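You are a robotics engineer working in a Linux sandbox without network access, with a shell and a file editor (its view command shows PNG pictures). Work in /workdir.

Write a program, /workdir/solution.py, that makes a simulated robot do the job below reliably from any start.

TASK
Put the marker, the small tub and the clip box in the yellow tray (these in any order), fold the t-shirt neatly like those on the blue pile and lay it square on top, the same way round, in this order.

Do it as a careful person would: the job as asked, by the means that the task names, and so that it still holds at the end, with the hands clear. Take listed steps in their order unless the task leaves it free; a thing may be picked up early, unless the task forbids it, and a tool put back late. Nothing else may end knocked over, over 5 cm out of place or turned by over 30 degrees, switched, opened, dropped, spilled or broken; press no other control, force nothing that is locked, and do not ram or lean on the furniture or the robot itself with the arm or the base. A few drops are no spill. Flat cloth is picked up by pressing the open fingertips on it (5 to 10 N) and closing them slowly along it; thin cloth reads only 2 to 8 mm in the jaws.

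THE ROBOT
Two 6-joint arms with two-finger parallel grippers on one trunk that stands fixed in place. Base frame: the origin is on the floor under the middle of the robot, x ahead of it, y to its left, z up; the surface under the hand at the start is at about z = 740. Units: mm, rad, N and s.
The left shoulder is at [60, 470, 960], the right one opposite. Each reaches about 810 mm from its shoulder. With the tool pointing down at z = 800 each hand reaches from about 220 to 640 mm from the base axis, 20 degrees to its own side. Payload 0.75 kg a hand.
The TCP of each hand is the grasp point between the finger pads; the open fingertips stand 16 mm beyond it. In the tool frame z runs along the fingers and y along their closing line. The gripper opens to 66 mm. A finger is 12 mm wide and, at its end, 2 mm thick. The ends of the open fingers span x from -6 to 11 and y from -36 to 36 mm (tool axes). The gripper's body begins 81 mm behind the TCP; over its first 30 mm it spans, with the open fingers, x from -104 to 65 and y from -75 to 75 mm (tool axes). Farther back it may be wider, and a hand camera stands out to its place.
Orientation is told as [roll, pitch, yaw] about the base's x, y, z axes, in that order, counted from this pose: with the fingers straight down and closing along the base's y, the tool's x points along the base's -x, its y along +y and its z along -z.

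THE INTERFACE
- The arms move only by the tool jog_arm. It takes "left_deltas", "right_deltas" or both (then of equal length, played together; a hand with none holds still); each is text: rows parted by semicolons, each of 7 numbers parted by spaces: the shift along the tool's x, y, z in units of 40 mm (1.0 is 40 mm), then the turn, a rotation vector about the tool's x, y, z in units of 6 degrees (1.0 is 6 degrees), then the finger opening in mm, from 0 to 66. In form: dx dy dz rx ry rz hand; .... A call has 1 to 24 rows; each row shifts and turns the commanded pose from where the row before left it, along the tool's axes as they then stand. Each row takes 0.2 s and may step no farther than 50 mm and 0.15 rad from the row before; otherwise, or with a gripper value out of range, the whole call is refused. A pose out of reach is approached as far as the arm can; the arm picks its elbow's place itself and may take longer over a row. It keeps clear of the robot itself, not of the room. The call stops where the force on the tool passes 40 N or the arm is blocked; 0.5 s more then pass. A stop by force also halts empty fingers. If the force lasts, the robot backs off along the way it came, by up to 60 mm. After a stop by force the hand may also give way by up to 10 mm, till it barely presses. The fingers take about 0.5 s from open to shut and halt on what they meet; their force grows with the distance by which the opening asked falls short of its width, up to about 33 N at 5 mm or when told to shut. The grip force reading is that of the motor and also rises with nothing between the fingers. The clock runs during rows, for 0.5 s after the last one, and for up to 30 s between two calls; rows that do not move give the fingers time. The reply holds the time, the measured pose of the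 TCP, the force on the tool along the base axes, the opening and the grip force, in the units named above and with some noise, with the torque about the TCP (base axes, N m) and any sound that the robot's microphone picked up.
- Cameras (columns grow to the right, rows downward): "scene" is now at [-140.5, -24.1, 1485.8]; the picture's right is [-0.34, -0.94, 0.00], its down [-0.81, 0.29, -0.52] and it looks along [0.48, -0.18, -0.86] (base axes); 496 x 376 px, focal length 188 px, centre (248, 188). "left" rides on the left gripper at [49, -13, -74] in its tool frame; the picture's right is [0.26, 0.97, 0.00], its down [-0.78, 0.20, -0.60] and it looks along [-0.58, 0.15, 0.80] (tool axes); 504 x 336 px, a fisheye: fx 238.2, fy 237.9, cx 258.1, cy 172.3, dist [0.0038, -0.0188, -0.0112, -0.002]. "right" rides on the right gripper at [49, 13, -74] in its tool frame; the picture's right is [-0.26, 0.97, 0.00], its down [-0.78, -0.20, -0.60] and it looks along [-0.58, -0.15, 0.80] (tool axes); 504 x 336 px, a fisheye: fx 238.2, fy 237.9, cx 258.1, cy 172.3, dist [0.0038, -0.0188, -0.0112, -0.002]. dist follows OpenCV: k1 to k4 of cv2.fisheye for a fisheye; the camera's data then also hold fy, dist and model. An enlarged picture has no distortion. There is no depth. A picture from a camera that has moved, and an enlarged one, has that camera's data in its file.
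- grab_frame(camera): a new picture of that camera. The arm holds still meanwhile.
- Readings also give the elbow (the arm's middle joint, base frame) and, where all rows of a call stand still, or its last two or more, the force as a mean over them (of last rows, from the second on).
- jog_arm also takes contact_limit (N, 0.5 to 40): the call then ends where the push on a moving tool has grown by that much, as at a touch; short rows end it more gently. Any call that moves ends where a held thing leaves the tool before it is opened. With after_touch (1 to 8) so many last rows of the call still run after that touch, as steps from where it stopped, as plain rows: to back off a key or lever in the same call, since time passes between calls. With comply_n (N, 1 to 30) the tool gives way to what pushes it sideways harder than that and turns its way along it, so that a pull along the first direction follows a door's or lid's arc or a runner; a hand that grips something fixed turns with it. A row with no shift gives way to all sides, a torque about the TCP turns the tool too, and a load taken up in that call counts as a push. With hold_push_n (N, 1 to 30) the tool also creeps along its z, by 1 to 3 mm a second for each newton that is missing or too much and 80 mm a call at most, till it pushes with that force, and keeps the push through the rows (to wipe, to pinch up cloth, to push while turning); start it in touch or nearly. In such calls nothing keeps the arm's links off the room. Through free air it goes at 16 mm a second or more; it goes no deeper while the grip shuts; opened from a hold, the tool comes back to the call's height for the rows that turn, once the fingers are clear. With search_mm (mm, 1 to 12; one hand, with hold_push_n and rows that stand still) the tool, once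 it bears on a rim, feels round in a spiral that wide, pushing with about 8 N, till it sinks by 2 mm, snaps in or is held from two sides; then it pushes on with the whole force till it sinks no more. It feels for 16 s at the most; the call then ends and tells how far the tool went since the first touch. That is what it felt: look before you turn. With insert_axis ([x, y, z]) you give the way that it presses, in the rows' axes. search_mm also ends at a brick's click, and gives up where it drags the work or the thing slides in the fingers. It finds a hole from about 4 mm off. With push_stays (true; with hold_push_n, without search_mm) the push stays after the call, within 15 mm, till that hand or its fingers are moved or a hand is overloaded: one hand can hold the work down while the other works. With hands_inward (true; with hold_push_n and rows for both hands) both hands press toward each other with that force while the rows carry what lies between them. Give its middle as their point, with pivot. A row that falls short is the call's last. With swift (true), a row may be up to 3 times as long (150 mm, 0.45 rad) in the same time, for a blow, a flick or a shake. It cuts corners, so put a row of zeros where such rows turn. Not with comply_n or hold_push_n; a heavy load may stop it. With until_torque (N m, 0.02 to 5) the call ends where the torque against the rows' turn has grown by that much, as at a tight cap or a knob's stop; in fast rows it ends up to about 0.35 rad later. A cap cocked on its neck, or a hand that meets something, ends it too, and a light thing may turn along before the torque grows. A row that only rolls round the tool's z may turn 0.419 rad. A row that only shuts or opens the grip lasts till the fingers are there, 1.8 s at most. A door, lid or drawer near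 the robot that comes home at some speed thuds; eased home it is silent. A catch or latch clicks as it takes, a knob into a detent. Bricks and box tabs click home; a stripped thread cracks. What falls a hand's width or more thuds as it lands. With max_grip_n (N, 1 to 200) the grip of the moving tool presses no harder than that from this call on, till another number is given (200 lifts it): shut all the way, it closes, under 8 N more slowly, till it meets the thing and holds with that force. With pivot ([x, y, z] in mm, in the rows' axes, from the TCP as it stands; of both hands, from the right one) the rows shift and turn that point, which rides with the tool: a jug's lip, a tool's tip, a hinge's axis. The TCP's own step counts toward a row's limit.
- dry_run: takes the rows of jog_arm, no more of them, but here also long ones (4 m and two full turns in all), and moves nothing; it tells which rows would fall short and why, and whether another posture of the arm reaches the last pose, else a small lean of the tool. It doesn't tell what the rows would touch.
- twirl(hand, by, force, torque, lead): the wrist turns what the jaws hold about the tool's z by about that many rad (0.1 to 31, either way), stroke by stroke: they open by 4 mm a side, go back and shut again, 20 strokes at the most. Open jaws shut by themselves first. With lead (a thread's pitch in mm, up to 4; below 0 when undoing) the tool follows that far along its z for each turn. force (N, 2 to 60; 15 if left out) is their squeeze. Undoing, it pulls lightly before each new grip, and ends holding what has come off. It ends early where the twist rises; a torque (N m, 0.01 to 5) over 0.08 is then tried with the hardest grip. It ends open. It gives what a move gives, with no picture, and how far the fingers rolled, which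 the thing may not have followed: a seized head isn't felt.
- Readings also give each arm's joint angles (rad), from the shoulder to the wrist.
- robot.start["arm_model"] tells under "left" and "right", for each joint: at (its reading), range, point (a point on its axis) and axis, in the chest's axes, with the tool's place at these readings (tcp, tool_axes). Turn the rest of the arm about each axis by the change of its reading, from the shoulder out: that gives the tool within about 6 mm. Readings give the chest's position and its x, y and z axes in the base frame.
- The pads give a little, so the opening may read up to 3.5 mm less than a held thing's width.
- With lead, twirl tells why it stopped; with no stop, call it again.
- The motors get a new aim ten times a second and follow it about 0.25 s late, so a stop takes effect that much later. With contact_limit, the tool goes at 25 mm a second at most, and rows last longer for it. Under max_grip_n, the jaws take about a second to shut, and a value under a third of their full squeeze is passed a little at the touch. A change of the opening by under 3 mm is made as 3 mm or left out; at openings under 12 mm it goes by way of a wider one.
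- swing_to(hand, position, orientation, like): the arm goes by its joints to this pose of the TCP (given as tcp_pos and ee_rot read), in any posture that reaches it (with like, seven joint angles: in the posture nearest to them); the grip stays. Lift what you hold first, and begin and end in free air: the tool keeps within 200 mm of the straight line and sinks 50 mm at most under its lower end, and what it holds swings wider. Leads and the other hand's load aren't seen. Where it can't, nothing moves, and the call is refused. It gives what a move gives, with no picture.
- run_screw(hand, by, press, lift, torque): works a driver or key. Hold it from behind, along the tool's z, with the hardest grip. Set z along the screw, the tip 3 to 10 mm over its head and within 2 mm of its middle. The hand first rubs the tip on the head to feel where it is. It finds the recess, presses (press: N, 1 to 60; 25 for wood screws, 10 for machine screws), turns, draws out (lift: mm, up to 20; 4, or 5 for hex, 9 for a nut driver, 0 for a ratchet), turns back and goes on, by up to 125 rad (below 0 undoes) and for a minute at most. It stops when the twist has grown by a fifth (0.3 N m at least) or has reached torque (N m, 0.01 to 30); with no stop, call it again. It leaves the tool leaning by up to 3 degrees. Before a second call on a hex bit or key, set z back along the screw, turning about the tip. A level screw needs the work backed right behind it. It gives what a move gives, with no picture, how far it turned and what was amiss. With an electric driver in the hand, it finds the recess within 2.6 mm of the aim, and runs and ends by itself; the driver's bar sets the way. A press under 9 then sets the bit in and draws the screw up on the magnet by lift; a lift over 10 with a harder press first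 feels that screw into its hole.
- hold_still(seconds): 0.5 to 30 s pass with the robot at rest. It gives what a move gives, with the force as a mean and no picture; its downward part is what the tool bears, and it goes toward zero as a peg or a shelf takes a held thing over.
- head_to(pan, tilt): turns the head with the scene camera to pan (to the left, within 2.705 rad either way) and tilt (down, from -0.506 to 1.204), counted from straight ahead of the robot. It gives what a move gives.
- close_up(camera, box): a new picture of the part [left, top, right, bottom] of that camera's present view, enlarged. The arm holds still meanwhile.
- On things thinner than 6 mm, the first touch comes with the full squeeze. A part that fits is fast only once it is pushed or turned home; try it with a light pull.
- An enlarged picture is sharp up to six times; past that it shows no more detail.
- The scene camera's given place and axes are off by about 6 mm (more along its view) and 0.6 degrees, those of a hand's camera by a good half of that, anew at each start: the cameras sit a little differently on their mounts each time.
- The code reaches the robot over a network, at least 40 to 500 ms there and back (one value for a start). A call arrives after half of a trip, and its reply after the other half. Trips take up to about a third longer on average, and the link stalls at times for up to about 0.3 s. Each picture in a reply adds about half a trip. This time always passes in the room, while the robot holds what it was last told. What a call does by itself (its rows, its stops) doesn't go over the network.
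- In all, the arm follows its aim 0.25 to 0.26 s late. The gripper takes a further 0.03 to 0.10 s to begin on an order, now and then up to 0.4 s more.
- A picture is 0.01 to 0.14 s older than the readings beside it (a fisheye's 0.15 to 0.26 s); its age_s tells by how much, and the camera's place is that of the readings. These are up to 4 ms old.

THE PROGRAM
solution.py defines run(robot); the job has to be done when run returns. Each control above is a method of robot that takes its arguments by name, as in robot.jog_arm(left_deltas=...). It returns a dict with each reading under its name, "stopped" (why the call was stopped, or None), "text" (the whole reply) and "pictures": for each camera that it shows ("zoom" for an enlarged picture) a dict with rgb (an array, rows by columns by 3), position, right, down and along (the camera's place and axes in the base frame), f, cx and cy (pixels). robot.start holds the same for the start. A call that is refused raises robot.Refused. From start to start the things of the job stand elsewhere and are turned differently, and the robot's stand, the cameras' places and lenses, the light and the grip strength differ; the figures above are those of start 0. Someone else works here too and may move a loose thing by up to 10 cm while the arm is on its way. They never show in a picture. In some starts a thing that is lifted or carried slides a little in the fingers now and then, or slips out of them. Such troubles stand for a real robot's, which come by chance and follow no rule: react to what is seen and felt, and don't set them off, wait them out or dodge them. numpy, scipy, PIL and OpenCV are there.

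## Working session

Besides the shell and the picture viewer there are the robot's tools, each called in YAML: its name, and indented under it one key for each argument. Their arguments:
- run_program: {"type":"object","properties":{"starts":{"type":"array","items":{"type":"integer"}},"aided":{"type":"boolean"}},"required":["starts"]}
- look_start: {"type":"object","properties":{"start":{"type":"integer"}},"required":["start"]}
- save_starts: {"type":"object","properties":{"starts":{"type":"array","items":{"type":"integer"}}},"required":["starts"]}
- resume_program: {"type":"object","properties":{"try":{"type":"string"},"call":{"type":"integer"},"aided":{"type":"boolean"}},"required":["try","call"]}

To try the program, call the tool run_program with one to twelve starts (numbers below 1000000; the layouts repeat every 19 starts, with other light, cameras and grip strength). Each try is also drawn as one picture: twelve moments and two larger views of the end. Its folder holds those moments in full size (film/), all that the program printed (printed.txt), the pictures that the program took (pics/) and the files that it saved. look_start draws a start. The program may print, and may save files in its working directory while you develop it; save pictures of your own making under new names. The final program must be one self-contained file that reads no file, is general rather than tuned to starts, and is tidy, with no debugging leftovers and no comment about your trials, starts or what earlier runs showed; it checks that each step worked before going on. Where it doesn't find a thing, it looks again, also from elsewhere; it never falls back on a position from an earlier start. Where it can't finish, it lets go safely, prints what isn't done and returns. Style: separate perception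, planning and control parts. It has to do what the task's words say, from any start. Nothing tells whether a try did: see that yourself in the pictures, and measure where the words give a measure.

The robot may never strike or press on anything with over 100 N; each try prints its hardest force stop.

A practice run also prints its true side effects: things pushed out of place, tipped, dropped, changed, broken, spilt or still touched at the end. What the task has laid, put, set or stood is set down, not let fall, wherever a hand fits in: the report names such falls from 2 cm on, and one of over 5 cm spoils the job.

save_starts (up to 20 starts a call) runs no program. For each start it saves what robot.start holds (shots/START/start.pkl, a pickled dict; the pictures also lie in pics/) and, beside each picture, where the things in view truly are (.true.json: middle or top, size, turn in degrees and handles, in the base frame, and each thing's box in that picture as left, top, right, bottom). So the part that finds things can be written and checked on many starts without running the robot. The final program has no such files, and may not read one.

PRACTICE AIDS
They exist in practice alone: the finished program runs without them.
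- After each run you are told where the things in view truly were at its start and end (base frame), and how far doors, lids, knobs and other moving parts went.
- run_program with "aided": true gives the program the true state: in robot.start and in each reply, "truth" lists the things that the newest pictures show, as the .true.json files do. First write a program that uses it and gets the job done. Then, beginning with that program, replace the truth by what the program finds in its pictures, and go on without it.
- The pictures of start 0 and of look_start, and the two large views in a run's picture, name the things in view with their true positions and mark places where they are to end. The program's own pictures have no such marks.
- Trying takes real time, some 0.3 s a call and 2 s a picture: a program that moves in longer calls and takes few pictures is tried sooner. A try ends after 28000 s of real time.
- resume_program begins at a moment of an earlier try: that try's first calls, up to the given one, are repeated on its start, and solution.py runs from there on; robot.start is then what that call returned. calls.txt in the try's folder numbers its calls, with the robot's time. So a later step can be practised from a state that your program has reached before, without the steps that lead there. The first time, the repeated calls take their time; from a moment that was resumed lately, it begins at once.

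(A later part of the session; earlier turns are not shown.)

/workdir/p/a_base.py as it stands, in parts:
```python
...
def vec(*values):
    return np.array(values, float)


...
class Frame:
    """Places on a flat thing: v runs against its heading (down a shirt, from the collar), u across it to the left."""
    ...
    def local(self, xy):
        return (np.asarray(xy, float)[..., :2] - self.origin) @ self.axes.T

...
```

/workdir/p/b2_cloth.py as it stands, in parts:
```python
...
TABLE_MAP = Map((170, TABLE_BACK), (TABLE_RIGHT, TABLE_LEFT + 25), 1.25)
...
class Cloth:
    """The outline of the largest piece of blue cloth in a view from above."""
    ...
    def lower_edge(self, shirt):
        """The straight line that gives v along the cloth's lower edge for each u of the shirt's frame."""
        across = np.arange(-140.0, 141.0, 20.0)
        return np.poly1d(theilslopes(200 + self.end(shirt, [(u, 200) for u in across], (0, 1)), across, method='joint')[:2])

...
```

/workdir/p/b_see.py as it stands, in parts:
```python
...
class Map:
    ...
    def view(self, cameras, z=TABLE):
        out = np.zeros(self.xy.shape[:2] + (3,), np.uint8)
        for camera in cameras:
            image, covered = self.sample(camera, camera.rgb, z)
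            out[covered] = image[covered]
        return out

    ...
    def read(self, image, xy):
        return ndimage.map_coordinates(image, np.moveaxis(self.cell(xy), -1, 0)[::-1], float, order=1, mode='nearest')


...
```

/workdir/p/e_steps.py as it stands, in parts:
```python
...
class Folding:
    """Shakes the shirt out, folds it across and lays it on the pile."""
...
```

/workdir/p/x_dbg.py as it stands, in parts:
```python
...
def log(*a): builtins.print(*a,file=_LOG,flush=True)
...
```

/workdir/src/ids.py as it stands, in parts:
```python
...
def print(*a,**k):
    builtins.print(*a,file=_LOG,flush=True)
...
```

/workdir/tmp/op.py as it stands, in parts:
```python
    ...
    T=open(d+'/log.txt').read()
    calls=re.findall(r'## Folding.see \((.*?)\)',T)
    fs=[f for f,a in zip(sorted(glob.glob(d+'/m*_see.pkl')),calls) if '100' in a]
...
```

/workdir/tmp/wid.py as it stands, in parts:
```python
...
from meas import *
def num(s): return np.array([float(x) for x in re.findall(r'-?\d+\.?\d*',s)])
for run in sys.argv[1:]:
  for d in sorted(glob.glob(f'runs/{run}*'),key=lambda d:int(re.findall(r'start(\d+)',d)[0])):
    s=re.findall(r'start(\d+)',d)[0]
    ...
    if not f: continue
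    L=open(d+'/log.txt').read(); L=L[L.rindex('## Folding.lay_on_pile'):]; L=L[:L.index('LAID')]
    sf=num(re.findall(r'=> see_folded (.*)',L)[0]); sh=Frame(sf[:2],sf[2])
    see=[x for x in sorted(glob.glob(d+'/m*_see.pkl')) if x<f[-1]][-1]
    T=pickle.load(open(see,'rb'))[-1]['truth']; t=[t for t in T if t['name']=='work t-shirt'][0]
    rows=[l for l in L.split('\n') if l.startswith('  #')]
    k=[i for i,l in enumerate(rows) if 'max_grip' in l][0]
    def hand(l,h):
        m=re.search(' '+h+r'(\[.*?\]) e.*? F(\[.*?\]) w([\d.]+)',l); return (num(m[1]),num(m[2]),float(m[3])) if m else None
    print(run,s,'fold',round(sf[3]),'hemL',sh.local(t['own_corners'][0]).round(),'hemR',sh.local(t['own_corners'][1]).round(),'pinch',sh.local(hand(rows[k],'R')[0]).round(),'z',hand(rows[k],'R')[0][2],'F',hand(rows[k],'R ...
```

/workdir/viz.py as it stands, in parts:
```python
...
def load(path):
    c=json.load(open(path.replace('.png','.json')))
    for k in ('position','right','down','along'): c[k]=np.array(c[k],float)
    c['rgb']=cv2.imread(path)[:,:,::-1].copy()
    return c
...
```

View /workdir/tmp/a.png

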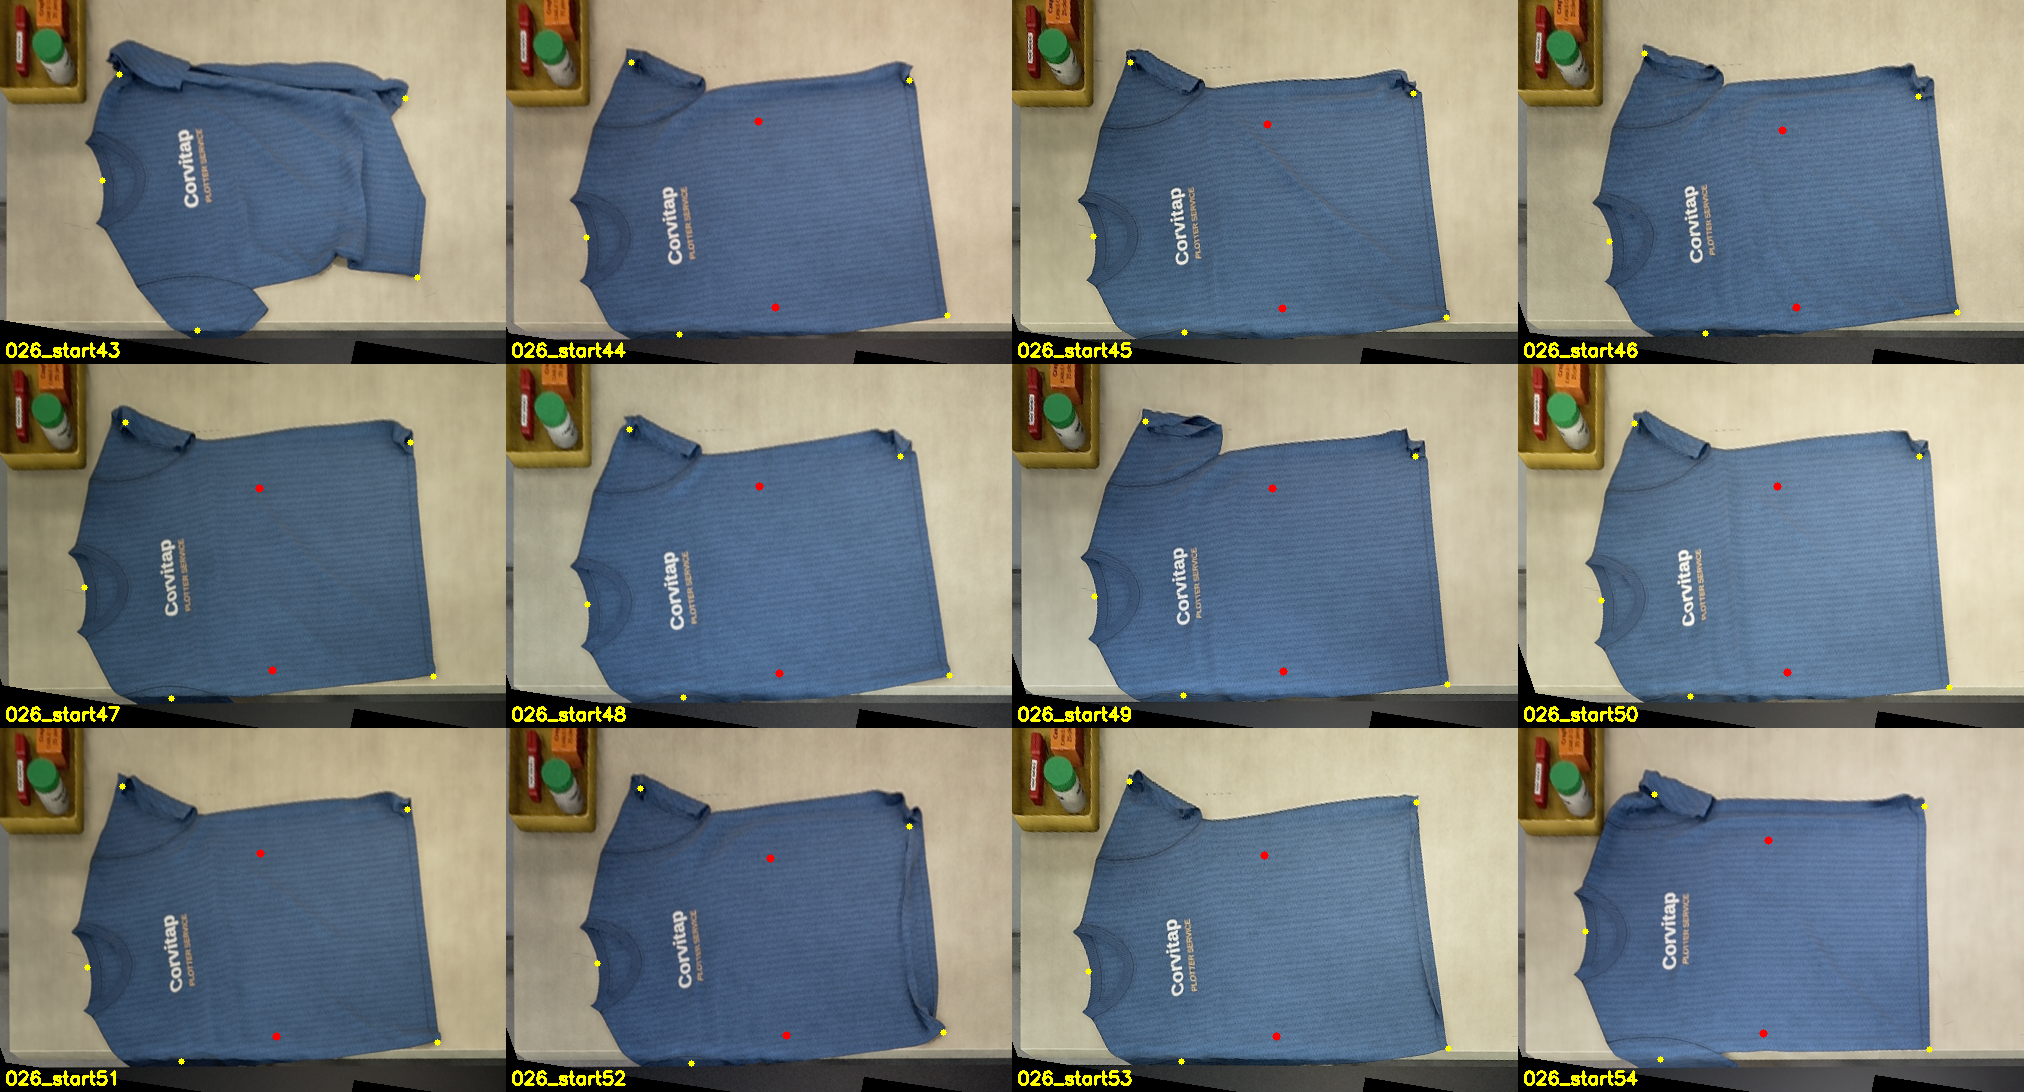

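```bash
cd /workdir; cat > tmp/cross.py <<'EOF'
import sys; sys.path.insert(0,'.')
from meas import *
def num(s): return np.array([float(x) for x in re.findall(r'-?\d+\.?\d*',s)])
def ascam(l):
    c=object.__new__(Camera); c.__dict__.update(l['cam']); return c
def hand(l,h):
    m=re.search(' '+h+r'(\[.*?\]) e.*? F(\[.*?\]) w([\d.]+)',l); return (num(m[1]),num(m[2]),float(m[3])) if m else None
for run in sys.argv[1:]:
  for d in sorted(glob.glob(f'runs/{run}*'),key=lambda d:int(re.findall(r'start(\d+)',d)[0])):
    s=re.findall(r'start(\d+)',d)[0]
    T=open(d+'/log.txt').read()
    if '=> see_folded' not in T: continue
    calls=re.findall(r'## Folding.see \((.*?)\)',T); fs=sorted(glob.glob(d+'/m*_see.pkl'))
    fo=[f for f,a in zip(fs,calls) if '100' in a][-1]; ff=[f for f,a in zip(fs,calls) if '180' in a][-1]
    o=num(re.findall(r'=> smooth (.*)',T)[-1]); op=Frame(o[:2],o[2])
    sf=num(re.findall(r'=> see_folded (.*)',T)[-1]); sh=Frame(sf[:2],sf[2])
    L=T[T.rindex('## Folding.fold_across'):]; L=L[:L.index('## Folding.see_folded')]
    rows=[l for l in L.split('\n') if l.startswith('  #') and hand(l,'L') and hand(l,'R')]
    k=[i for i,l in enumerate(rows) if 'max_grip' in l][-1]
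    held=[l for l in rows[k:] if hand(l,'R')[2]<15]
    def cl(f,z):
        Ls=pickle.load(open(f,'rb')); rgb=TABLE_MAP.view([ascam(l) for l in Ls],740+z)
        return Cloth(TABLE_MAP,rgb,np.all(abs(sh.local(TABLE_MAP.xy)-(0,200))>(330,999),-1)|(sh.local(TABLE_MAP.xy)[...,0]>250) if z==8 else False),[t for t in Ls[-1]['truth'] if t['name']=='work t-shirt'][0]
    c0,t0=cl(fo,4); c1,t1=cl(ff,8); h0=c0.lower_edge(op); h1=c1.lower_edge(sh)
    r=lambda v:np.round(v).astype(int)
    print(run,s,'open',r(o),'hem',r(h0(vec(-150,150))),'L',r(op.local(hand(rows[k],'L')[0])),'R',r(op.local(hand(rows[k],'R')[0])),'w',hand(rows[k],'L')[2],hand(rows[k],'R')[2],hand(held[-1],'L')[2],hand(held[-1],'R')[2],
      '| end L',r(sh.local(hand(held[-1],'L')[0])),r(hand(held[-1],'L')[0][2]-740),'R',r(sh.local(hand(held[-1],'R')[0])),r(hand(held[-1],'R')[0][2]-740),'fold',r(h1(vec(-150,150))),'hemL',r(sh.local(t1['own_corners'][0])),'hemR',r(sh.local(t1['own_corners'][1])))
EOF
python3 tmp/cross.py 024 025 026
```

```text
024 19 open [415 428  95 671 676 681] hem [671 679] L [-189  374] R [175 352] w 4.9 4.3 4.1 3.8 | end L [-182  354] 27 R [175 342] 30 fold [373 377] hemL [139  67] hemR [-252   58]
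024 21 open [411 436  97 681 681 681] hem [681 681] L [-194  378] R [180 354] w 3.0 4.1 3.0 3.7 | end L [-189  360] 26 R [175 349] 29 fold [389 382] hemL [186  78] hemR [-239   82]
024 22 open [482 459  90 678 678 678] hem [678 678] L [-179  370] R [187 350] w 0.0 3.5 3.0 3.5 | end L [-174  372] 26 R [196 351] 24 fold [376 360] hemL [186 178] hemR [-199   88]
024 23 open [439 435  92 678 676 674] hem [678 674] L [-187  377] R [179 345] w 3.0 3.2 3.0 3.2 | end L [-190  356] 26 R [171 354] 29 fold [379 387] hemL [173  88] hemR [-272   73]
024 24 open [393 406  99 667 669 670] hem [667 670] L [-191  370] R [175 346] w 3.8 3.1 3.4 3.1 | end L [-181  353] 26 R [176 332] 25 fold [368 371] hemL [148  61] hemR [-238   52]
024 25 open [413 448  94 679 676 673] hem [678 674] L [-188  380] R [171 345] w 3.3 3.4 3.1 3.3 | end L [-186  338] 26 R [168 347] 23 fold [372 384] hemL [166  71] hemR [-190   60]
024 26 open [403 446  95 676 675 674] hem [676 674] L [-186  373] R [162 347] w 3.6 4.1 3.6 3.8 | end L [-179  352] 26 R [168 350] 24 fold [379 379] hemL [174  72] hemR [-202   71]
024 27 open [433 447  96 675 672 669] hem [674 670] L [-188  373] R [187 343] w 7.4 8.5 3.0 3.2 | end L [-181  365] 25 R [191 346] 25 fold [382 380] hemL [189  78] hemR [-261   78]
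024 29 open [390 430  98 680 675 670] hem [678 671] L [-188  382] R [167 346] w 3.2 3.7 3.2 3.5 | end L [-192  343] 25 R [159 349] 29 fold [374 379] hemL [159  72] hemR [-223   56]
024 30 open [471 466  88 682 679 676] hem [682 676] L [-187  378] R [185 354] w 4.0 0.0 3.8 5.6 | end L [-172  364] 26 R [192 327] 24 fold [382 365] hemL [149 153] hemR [-267   89]
025 31 open [401 408  99 661 663 665] hem [661 665] L [-141  375] R [187 353] w 4.6 3.8 4.1 3.5 | end L [-138  346] 26 R [181 327] 29 fold [365 361] hemL [223  37] hemR [-224   36]
025 32 open [410 417  98 670 674 679] hem [671 678] L [-139  380] R [193 361] w 7.0 3.5 3.0 3.2 | end L [-129  358] 25 R [187 341] 31 fold [387 381] hemL [224  78] hemR [-131  128]
025 33 open [394 397 100 658 652 644] hem [657 646] L [-141  367] R [179 334] w 3.2 3.2 2.8 3.2 | end L [-137  331] 26 R [169 302] 28 fold [357 338] hemL [145   2] hemR [-181   61]
025 34 open [388 396 100 672 663 654] hem [669 656] L [-116  386] R [175 337] w 7.6 3.3 3.0 3.3 | end L [-115  341] 26 R [170 310] 30 fold [368 356] hemL [205  19] hemR [-172   29]
025 36 open [446 435  95 665 665 665] hem [664 664] L [-147  372] R [195 348] w 3.8 4.2 3.8 3.8 | end L [-147  353] 25 R [191 339] 30 fold [370 373] hemL [228  78] hemR [-177  147]
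025 37 open [445 458  94 670 678 685] hem [672 684] L [-175  378] R [195 366] w 3.2 4.3 3.1 4.0 | end L [-160  373] 25 R [200 358] 31 fold [394 389] hemL [195  95] hemR [-173  186]
025 38 open [409 413  98 673 678 683] hem [674 682] L [-131  385] R [191 369] w 3.7 4.1 3.6 3.7 | end L [-129  356] 27 R [188 349] 28 fold [381 381] hemL [241  87] hemR [-137  179]
025 40 open [412 415  98 673 673 673] hem [674 674] L [-132  387] R [193 359] w 3.4 4.0 3.4 3.7 | end L [-122  358] 25 R [192 357] 31 fold [388 388] hemL [232  92] hemR [-151   58]
025 41 open [446 428  94 669 678 688] hem [670 684] L [-136  376] R [194 369] w 5.4 3.8 2.9 3.6 | end L [-141  357] 27 R [191 351] 26 fold [380 385] hemL [213  91] hemR [-200   56]
025 42 open [429 426  98 676 674 673] hem [675 673] L [-121  388] R [196 357] w 7.8 4.2 3.1 3.6 | end L [-118  352] 26 R [192 354] 28 fold [381 389] hemL [228  91] hemR [-140   49]
026 44 open [408 433  98] hem [679 683] L [-179  384] R [181 358] w 3.0 4.0 2.9 3.6 | end L [-184  356] 27 R [169 342] 30 fold [375 367] hemL [158  62] hemR [-251   69]
026 45 open [407 429  97] hem [672 672] L [-181  384] R [178 361] w 4.2 3.8 3.8 3.5 | end L [-178  362] 26 R [173 360] 29 fold [386 386] hemL [155  97] hemR [-175   83]
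026 46 open [411 414  97] hem [670 667] L [-169  384] R [186 358] w 4.0 3.8 3.8 3.6 | end L [-163  357] 26 R [176 343] 31 fold [373 382] hemL [201  81] hemR [-232   59]
026 47 open [435 427  96] hem [673 671] L [-157  391] R [198 359] w 3.2 3.2 3.2 3.2 | end L [-161  358] 28 R [186 346] 27 fold [386 380] hemL [168  86] hemR [-228   88]
026 48 open [402 429  98] hem [682 682] L [-178  386] R [185 364] w 3.3 3.5 3.3 3.3 | end L [-183  360] 28 R [175 343] 29 fold [382 375] hemL [170  80] hemR [-214  116]
026 49 open [418 426  96] hem [675 674] L [-178  389] R [178 364] w 3.4 4.6 3.0 3.8 | end L [-178  358] 25 R [172 344] 30 fold [382 370] hemL [201  75] hemR [-193   76]
026 50 open [419 428  96] hem [671 666] L [-180  387] R [182 361] w 3.7 3.9 3.7 3.5 | end L [-181  372] 27 R [174 357] 30 fold [391 391] hemL [199 102] hemR [-209   98]
026 51 open [411 419  97] hem [672 667] L [-173  390] R [187 361] w 3.2 4.0 3.2 3.6 | end L [-177  360] 26 R [174 359] 31 fold [385 387] hemL [189  97] hemR [-167  175]
026 52 open [416 414  98] hem [672 663] L [-157  387] R [190 357] w 3.1 3.1 3.1 3.1 | end L [-157  357] 26 R [180 348] 29 fold [376 382] hemL [170 145] hemR [-152   91]
026 53 open [405 438  96] hem [673 680] L [-183  390] R [171 361] w 3.6 5.7 3.5 3.0 | end L [-180  372] 26 R [168 347] 25 fold [393 380] hemL [179  75] hemR [-232  104]
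026 54 open [472 460  91] hem [676 678] L [-178  386] R [195 355] w 4.0 3.7 3.7 3.4 | end L [-174  361] 27 R [192 337] 27 fold [377 371] hemL [190  63] hemR [-231   74]
```

```bash
cd /workdir; diff old/p024/c2_shirt.py old/p025/c2_shirt.py; cat old/p024/x_var.py; diff old/p024/e_steps.py old/p025/e_steps.py | head -150
```

```text
10,15c10,16
< HEAP_DIRECTIONS = {LEFT: 134.0, RIGHT: 188.0}
< SMOOTHING_LINES, SMOOTH = (-160.0, 130.0), 18.0
< CROSS_HOLDS = {LEFT: vec(-180, 374), RIGHT: vec(190, 359)}
< SIDE_LINES = {LEFT: 138.0, RIGHT: 126.0}
< HEM_MARGIN, FOLD_MARGIN = 30.0, 32.0
< PILE_BETWEEN = Frame((428, -135), -14)
---
> HEAP_TIPS = {LEFT: dict(direction=134, opening=48, margin=11), RIGHT: dict(direction=188, opening=56, margin=15)}
> SMOOTHING_LINES, SMOOTH = (-152.0, 138.0), 18.0
> CROSS_HOLDS = {LEFT: vec(-172, 382), RIGHT: vec(198, 367)}
> SIDE_LINES = {LEFT: 143.0, RIGHT: 131.0}
> SIDE_OPENINGS = {LEFT: 56, RIGHT: 56}
> HEM_MARGIN, FOLD_MARGIN = 32.0, 32.0
> PILE_BETWEEN = Frame((428, -162), -15)
40,41c41,42
<     tips = {hand: cloth.outermost_hold(direction, 56) for hand, direction in HEAP_DIRECTIONS.items()}
<     return {hand: level_hold(hand, xy, yaw - 180) for hand, (xy, yaw) in tips.items()}
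---
>     tips = {hand: cloth.outermost_hold(**tip) for hand, tip in HEAP_TIPS.items()}
>     return {hand: level_hold(hand, [xy], yaw - 180, HEAP_TIPS[hand]['opening']) for hand, (xy, yaw) in tips.items()}
47c48
<         return {hand: [(at((x, y + SIDE[hand] * 262), height), 0, UPRIGHT) for x, y, height in stations] for hand in HANDS}
---
>         return {hand: [(at((x, y + SIDE[hand] * 256), height), 0, UPRIGHT) for x, y, height in stations] for hand in HANDS}
53,54c54,55
<     draw = {LEFT: [(at((715, 326), 100), 0), (at((728, 326), 35), 0)],
<             RIGHT: [(at((663, -187), 70), 0), (at((687, -187), 20), 0)]}
---
>     draw = {LEFT: [(at((710, 324), 100), 0), (at((723, 324), 35), 0)],
>             RIGHT: [(at((660, -185), 70), 0), (at((684, -185), 20), 0)]}
58,62c59,62
< def open_hold(hand, shirt, u, v):
<     """A hold on the open shirt, moved across it until it is well clear of the table's front edge."""
<     xy = shirt.place((u, v))
<     xy = xy + shirt.axes[0] * max(TABLE_FRONT + 32 - xy[0], 0) / shirt.axes[0, 0]
<     return level_hold(hand, xy, shirt.angle - 90)
---
> def open_hold(hand, shirt, u, v, opening):
>     """A hold on the open shirt, moved toward its middle until it is within reach and well clear of the table's edge."""
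>     places = shirt.place([(u - np.copysign(inward, u), v) for inward in range(0, 120, 4)])
>     return level_hold(hand, places[places[:, 0] > TABLE_FRONT + 32], shirt.angle - 90, opening, most_turn=5)
67,68c67,68
<     shoulder = open_hold(LEFT, shirt, u, 110)
<     return [{LEFT: shoulder, RIGHT: open_hold(RIGHT, shirt, u, length - 55)} for length in (hem(u), SHIRT_LENGTH)]
---
>     starts = {LEFT: open_hold(LEFT, shirt, u, 114, 50), RIGHT: open_hold(RIGHT, shirt, u, hem(u) - 55, 50)}
>     return starts, {**starts, RIGHT: replace(starts[RIGHT], xy=starts[RIGHT].xy + (SHIRT_LENGTH - hem(u)) * shirt.axes[1])}
73c73
<     return {hand: open_hold(hand, shirt, u, v - 0.9 * (SHIRT_LENGTH - hem(u))) for hand, (u, v) in CROSS_HOLDS.items()}
---
>     return {hand: open_hold(hand, shirt, u, v - 0.9 * (SHIRT_LENGTH - hem(u)), 56) for hand, (u, v) in CROSS_HOLDS.items()}
76c76
< def plan_cross_fold(holds):
---
> def plan_cross_fold(shirt, holds):
79c79
<     turn, y = 90 - heading(span), 48 + norm(span) / 2
---
>     turn, y = 88.5 - heading(span), min(248 - shirt.local(holds[RIGHT].xy)[0], 72) + norm(span) / 2
88,89c88,90
<     level = max(np.clip(2 * fold - SHIRT_LENGTH + HEM_MARGIN, 80, 150), 292 - shirt.place((SIDE_LINES[RIGHT], 0))[0])
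<     left = level_hold(LEFT, shirt.place((SIDE_LINES[LEFT], fold - FOLD_MARGIN)), shirt.angle - 360)
---
>     level = max(np.clip(2 * fold - SHIRT_LENGTH + HEM_MARGIN, 76, 146), 292 - shirt.place((SIDE_LINES[RIGHT], 0))[0])
>     places = {hand: shirt.place([(SIDE_LINES[hand], v)]) for hand, v in ((LEFT, fold - FOLD_MARGIN), (RIGHT, level))}
>     left = level_hold(LEFT, places[LEFT], shirt.angle - 360, SIDE_OPENINGS[LEFT])
91c92
<     return {LEFT: left, RIGHT: level_hold(RIGHT, shirt.place((SIDE_LINES[RIGHT], level)), shirt.angle - 172, lean)}
---
>     return {LEFT: left, RIGHT: level_hold(RIGHT, places[RIGHT], shirt.angle - 172, SIDE_OPENINGS[RIGHT], lean)}
97c98,100
<     level, turn = shirt.local(middle)[1] - fold / 2 - 16, (pile.angle - shirt.angle) % 360
---
>     level, turn = shirt.local(middle)[1] - fold / 2 - 14, (pile.angle - shirt.angle) % 360
>     beyond = norm(pile.place((-180, level + norm(holds[LEFT].xy - middle))) - SHOULDER[LEFT][:2]) - 792
>     short = 1.25 * max(beyond, 0)
102,104c105,107
<     return carrying(holds, [(middle + (0, 30), 10, 250), ((430, 100), 50, 430), ((380, 40), 100, 445), ((400, 20), 140, 470)]
<                     + over_pile((110, 470)),
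<                     over_pile((-50, 330), (-185, 305), (-165, 245), (-135, 180), (-70, 130), (15, 85), (90, 52), (121, 32)),
---
>     return carrying(holds, [(middle + (0, 30), 10, 250), ((430, 100), 0.3 * turn, 430), ((380, 40), 0.6 * turn, 445),
>                             ((400, 10), 0.85 * turn, 470)] + over_pile((110, 470)),
>                     over_pile((-50, 330), (short - 185, 305), (short / 2 - 165, 245), (-135, 180), (-70, 130), (15, 85), (90, 52), (121, 32)),
114c117
<         starts[hand] = Hold(xy, yaw, level_tilt(hand, at(xy, PILE_HEIGHT), yaw)[0])
---
>         starts[hand] = Hold(xy, yaw, level_tilt(hand, at(xy, PILE_HEIGHT), yaw)[0], 20 if len(grips) > 1 else OPEN)
130a134
>     length = np.clip(way @ toward(pile.angle + turn / 2 - 90), 10, length)
V={}
def variant(st):
    V.update(high=st%2,opening=(56,64)[st//2%2]); log('VARIANT',st,V)
def plan_laying(shirt, fold, holds, pile):
    middle = np.mean([hold.xy for hold in holds.values()], 0)
    level, turn = shirt.local(middle)[1] - fold / 2 - 16, (pile.angle - shirt.angle) % 360
    def over_pile(*places): return [(pile.place((u, level)), turn, PILE_HEIGHT + height) for u, height in places]
    if V['high']: first=[(middle + (0, 30), 10, 250), ((425, 110), 50, 470), ((380, 55), 100, 500), ((395, 25), 140, 520)]+over_pile((100, 500))
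    else: first=[(middle + (0, 30), 10, 250), ((430, 100), 50, 430), ((380, 40), 100, 445), ((400, 20), 140, 470)]+over_pile((110, 470))
    return carrying(holds, first, over_pile((-50, 330), (-185, 305),(-165, 245), (-135, 180), (-70, 130), (15, 85), (90, 52), (121, 32)), stretch=1.02)
_pinch=Folding.pinch
def pinch(s,holds,enough,onward=None,**k):
    if onward: k['opening']=V['opening']
    return _pinch(s,holds,enough,onward,**k)
Folding.pinch=pinch
_carry=Folding.carry
def carry(s,paths,speed,**k):
    _carry(s,paths,speed,**k)
    if speed==200:
        b=s.body; b.look(at(np.mean([b.tip(x) for x in HANDS],0),230),380); save('phang',LOOKS[-1]['cam']['rgb'])
Folding.carry=carry
57c57
<             body.fingers([LEFT], [0], max_grip_n=15)
---
>             body.fingers([LEFT], 0, rows=1, max_grip_n=15)
71c71
<         body.fingers([LEFT], [min(body.width(LEFT) + 14, OPEN)] * 2)
---
>         body.fingers([LEFT], min(body.width(LEFT) + 14, OPEN))
103c103
<                 body.fingers([LEFT], [0], max_grip_n=200)
---
>                 body.fingers([LEFT], 0, rows=1, max_grip_n=200)
168c168
<                 self.body.drag(*plan_drawing(self.frame, PILE_BETWEEN, grips), PILE_HEIGHT, 20 if both else OPEN)
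---
>                 self.body.drag(*plan_drawing(self.frame, PILE_BETWEEN, grips), PILE_HEIGHT, 12)
192,193c192,193
<             left_of_home = self.home.local(self.frame.origin)[0]
<             if left_of_home < 12:
---
>             way = self.frame.local(self.home.origin)
>             if way[0] > -15 or norm(way) < 25:
212c212
<         """The cloth, and the shirt's frame if it lies face up and smooth with its collar toward about that angle."""
---
>         """The cloth, and the shirt's frame if it lies face up with its collar toward about that angle."""
217,221c217,219
<         for rough in find_prints(TABLE_MAP, rgb) if angle else []:
<             if abs(wrap(rough.angle - angle)) < 35:
<                 shirt, share = cloth.fit(NECK, Frame(rough.origin, angle + wrap(rough.angle - angle)))
<                 if share > 0.5:
<                     return cloth, shirt
---
>         for shirt in find_prints(TABLE_MAP, rgb) if angle else []:
>             if abs(wrap(shirt.angle - angle)) < 35:
>                 return cloth, Frame(shirt.origin, angle + wrap(shirt.angle - angle))
224c222
<     def pinch(self, holds, enough, onward=None, clear=28, opening=56):
---
>     def pinch(self, holds, enough, onward=None, clear=28):
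228,231c226,228
<         push = 10
<         body.move({hand: [hold.above(110)] for hand, hold in holds.items()}, speed=500, opening=opening)
<         for tries_left in (2, 1, 0):
<             body.move({hand: [holds[hand].above(clear)] for hand in hands}, opening=opening)
---
>         body.above(holds, 110, speed=500)
>         for tries_left, push in ((2, 10), (1, 12), (0, 12)):
>             body.above({hand: holds[hand] for hand in hands}, clear)
233c230
<             body.move({hand: [holds[hand].above(2)] for hand in hands}, speed=100)
---
>             body.above({hand: holds[hand] for hand in hands}, 2, speed=100)
237c234
<                 body.fingers(hands, [opening] * 3, **pressing)
---
>                 body.fingers(hands, rows=3, **pressing)
240c237
<             body.fingers(hands, [0, 0], max_grip_n=200, **pressing)
---
>             body.fingers(hands, 0, max_grip_n=200, **pressing)
244,245c241
<             opening, push = max(opening, 62), 12
<             body.fingers(hands, [opening] * 2)
---
>             body.fingers(hands, 62)
249c245
<                 holds[hand] = replace(holds[hand], xy=holds[hand].xy + (onward or {}).get(hand, 0))
---
>                 holds[hand] = replace(holds[hand], xy=holds[hand].xy + (onward or {}).get(hand, 0), opening=62)
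267c263
<         body.fingers(HANDS, [opening] * 2)
---
>         body.fingers(HANDS, opening)
272c268
<         """Lays whatever the hands still hold on the table."""
---
>         """Draws whatever the hands still hold onto the table and lays it down there."""
276c272
<                 body.fingers([hand], [40])
---
>                 body.fingers([hand], 40)
278a275,279
>         if len(holding) == 1:
>             body.park(hands=set(HANDS) - set(holding))
>             side = SIDE[holding[0]]
>             body.move({holding[0]: [(at((450, 150 * side), 660), 0, UPRIGHT), (at((620, 200 * side), 420),),
>                                     (at((560, 300 * side), 200),)]})
281,282c282,283
<             body.shift(holding, vec(np.clip(middle[0], 450, 520) - middle[0], 0, 0))
<             floor = 90 if self.pile.frame and self.pile.frame.origin[1] > -450 else 40
---
>             body.shift(holding, vec(np.clip(middle[0], 450, 560) - middle[0], 0, 0))
>             floor = 90 if self.pile.frame and self.pile.frame.origin[1] > -450 else 50
284c285
<             body.fingers(holding, [40] * 2)
---
>             body.fingers(holding, 40)
306c307
<             self.body.drag(*plan_smoothing(shirt, hem, shorter_side), 4, 50)
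---
>             self.body.drag(*plan_smoothing(shirt, hem, shorter_side), 4, 8)
310c311
<         turn, draw = plan_cross_fold(self.pinch(plan_cross_holds(shirt, hem), {LEFT: 2.8, RIGHT: 2.8}))
---
>         turn, draw = plan_cross_fold(shirt, self.pinch(plan_cross_holds(shirt, hem), {LEFT: 2.8, RIGHT: 2.8}))
312c313
<         self.body.fingers(HANDS, [0] * 2)
---
>         self.body.fingers(HANDS)
319c320
<         cloth, shirt = self.see(12, 180)
---
>         cloth, shirt = self.see(8, 180)
332c333
<         body.fingers(HANDS, [0] * 3)
---
>         body.fingers(HANDS, rows=3)
```

```bash
cd /workdir; ls runs/026_start44/ runs/026_start44/film; grep -A12 "=> pinch" runs/026_start44/log.txt | tail -13 | cut -c1-200; for s in 44 47 52 53; do ls runs/026_start$s/film | tr '\n' ' '; grep -A7 "=> pinch" runs/026_start$s/log.txt | tail -7 | grep -o "t=[0-9.]*" | tr '\n' ' '; echo; done
```

```text
runs/026_start44/:
calls.txt
film
film.png
log.txt
m01_cal.pkl
m02_pile.pkl
m03_see.pkl
m04_top.png
m05_see.pkl
m06_top.png
m07_see.pkl
m08_top.png
m09_pile.pkl
m10_pile.pkl
m11_see.pkl
m12_top.png
m13_phang.png
m14_final.pkl
m15_pile.pkl
m16_pile.pkl
m17_pile.pkl
m18_pile.pkl
m19_pile.pkl
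pics
printed.txt
solution.py

runs/026_start44/film:
00_0s.png
01_21s.png
02_39s.png
03_67s.png
04_91s.png
05_115s.png
06_139s.png
07_176s.png
08_227s.png
09_289s.png
10_346s.png
11_419s.png
=> pinch {left:H(556,93;-179;[18.  0.]), right:H(316,100;9;[18.  3.])}
  #186 t=309.5 r=1358 n=43 {} L[ 360.  -39. 1243.] e[ 7. -1. -6.] a[ 1. -0.  0.] F[ 4. -2.  3.] w4.0 R[ 575. -132. 1245.] e[-1.  4. -4.] a[ 0.  1. -0.] F[-9. -2. -4.] w5.9 
  #188 t=311.9 r=1383 n=3 {} L[ 360.  -40. 1240.] e[ 8. -2. -9.] a[2. 0. 0.] F[ 2. -1.  1.] w4.0 R[ 576. -132. 1246.] e[-0.  4. -3.] a[ 0.  0. -0.] F[-2.  1.  0.] w5.9 
  #190 t=320.7 r=1519 n=34 {} L[354. -23. 793.] e[ -2.   5. -18.] a[2. 1. 0.] F[ 9. -9. -1.] w3.8 R[ 575. -124.  802.] e[-6.  1.  2.] a[ 1.  0. -0.] F[-2.  1.  2.] w5.3 
  #191 t=328.0 r=1622 n=2 {} L[356. -24. 794.] e[ -1.   4. -17.] a[2. 1. 0.] F[ 1. -1.  0.] w21.9 R[ 577. -125.  800.] e[-4.  0. -0.] a[ 1.  0. -0.] F[-3. -2.  1.] w22.2 
  #192 t=330.0 r=1651 n=5 {} L[380.  12. 920.] e[ -3.   2. -27.] a[ 2.  2. -0.] F[-0.  0. -3.] w21.9 R[ 586. -128.  913.] e[ -1.  -3. -28.] a[-1.  2. -0.] F[7. 3. 1.] w22.2 
  #193 t=332.8 r=1654 n=8 {'swift': True} L[339. 478. 974.] e[-1. -2. -6.] a[-0.  2. -0.] F[ 6. -0.  1.] w21.9 R[ 343. -478.  973.] e[ 3.  2. -7.] a[0. 1. 1.] F[4. 1. 1.] w22.2 
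LAID F(627,-266;-22.6) print in pile frame [-0.4 -9.1] -1.9
=> lay_on_pile None
## Pile.put_back () call 194 t 332.8 real 1655
## Pile.find ([ 444.3 -197. ]) call 194 t 332.8 real 1655
=> find F(444,-197;-20.6)
PILE [([446.0, -199.0, 769.0], -21.0), ([459.0, -192.0, 749.0], -24.0)]
00_0s.png 01_21s.png 02_39s.png 03_67s.png 04_91s.png 05_115s.png 06_139s.png 07_176s.png 08_227s.png 09_289s.png 10_346s.png 11_419s.png t=309.5 t=311.9 t=320.7 t=328.0 t=330.0 t=332.8 
00_0s.png 01_14s.png 02_44s.png 03_60s.png 04_81s.png 05_98s.png 06_124s.png 07_152s.png 08_192s.png 09_228s.png 10_285s.png 11_324s.png t=245.2 t=246.7 t=254.8 t=256.1 t=257.8 t=260.1 
00_0s.png 01_11s.png 02_42s.png 03_61s.png 04_84s.png 05_101s.png 06_129s.png 07_156s.png 08_196s.png 09_234s.png 10_292s.png 11_332s.png t=247.1 t=248.6 t=256.8 t=262.6 t=264.2 t=266.5 
00_0s.png 01_14s.png 02_48s.png 03_65s.png 04_87s.png 05_104s.png 06_129s.png 07_153s.png 08_197s.png 09_237s.png 10_294s.png 11_341s.png t=254.2 t=255.8 t=264.0 t=269.9 t=271.6 t=274.0 
```

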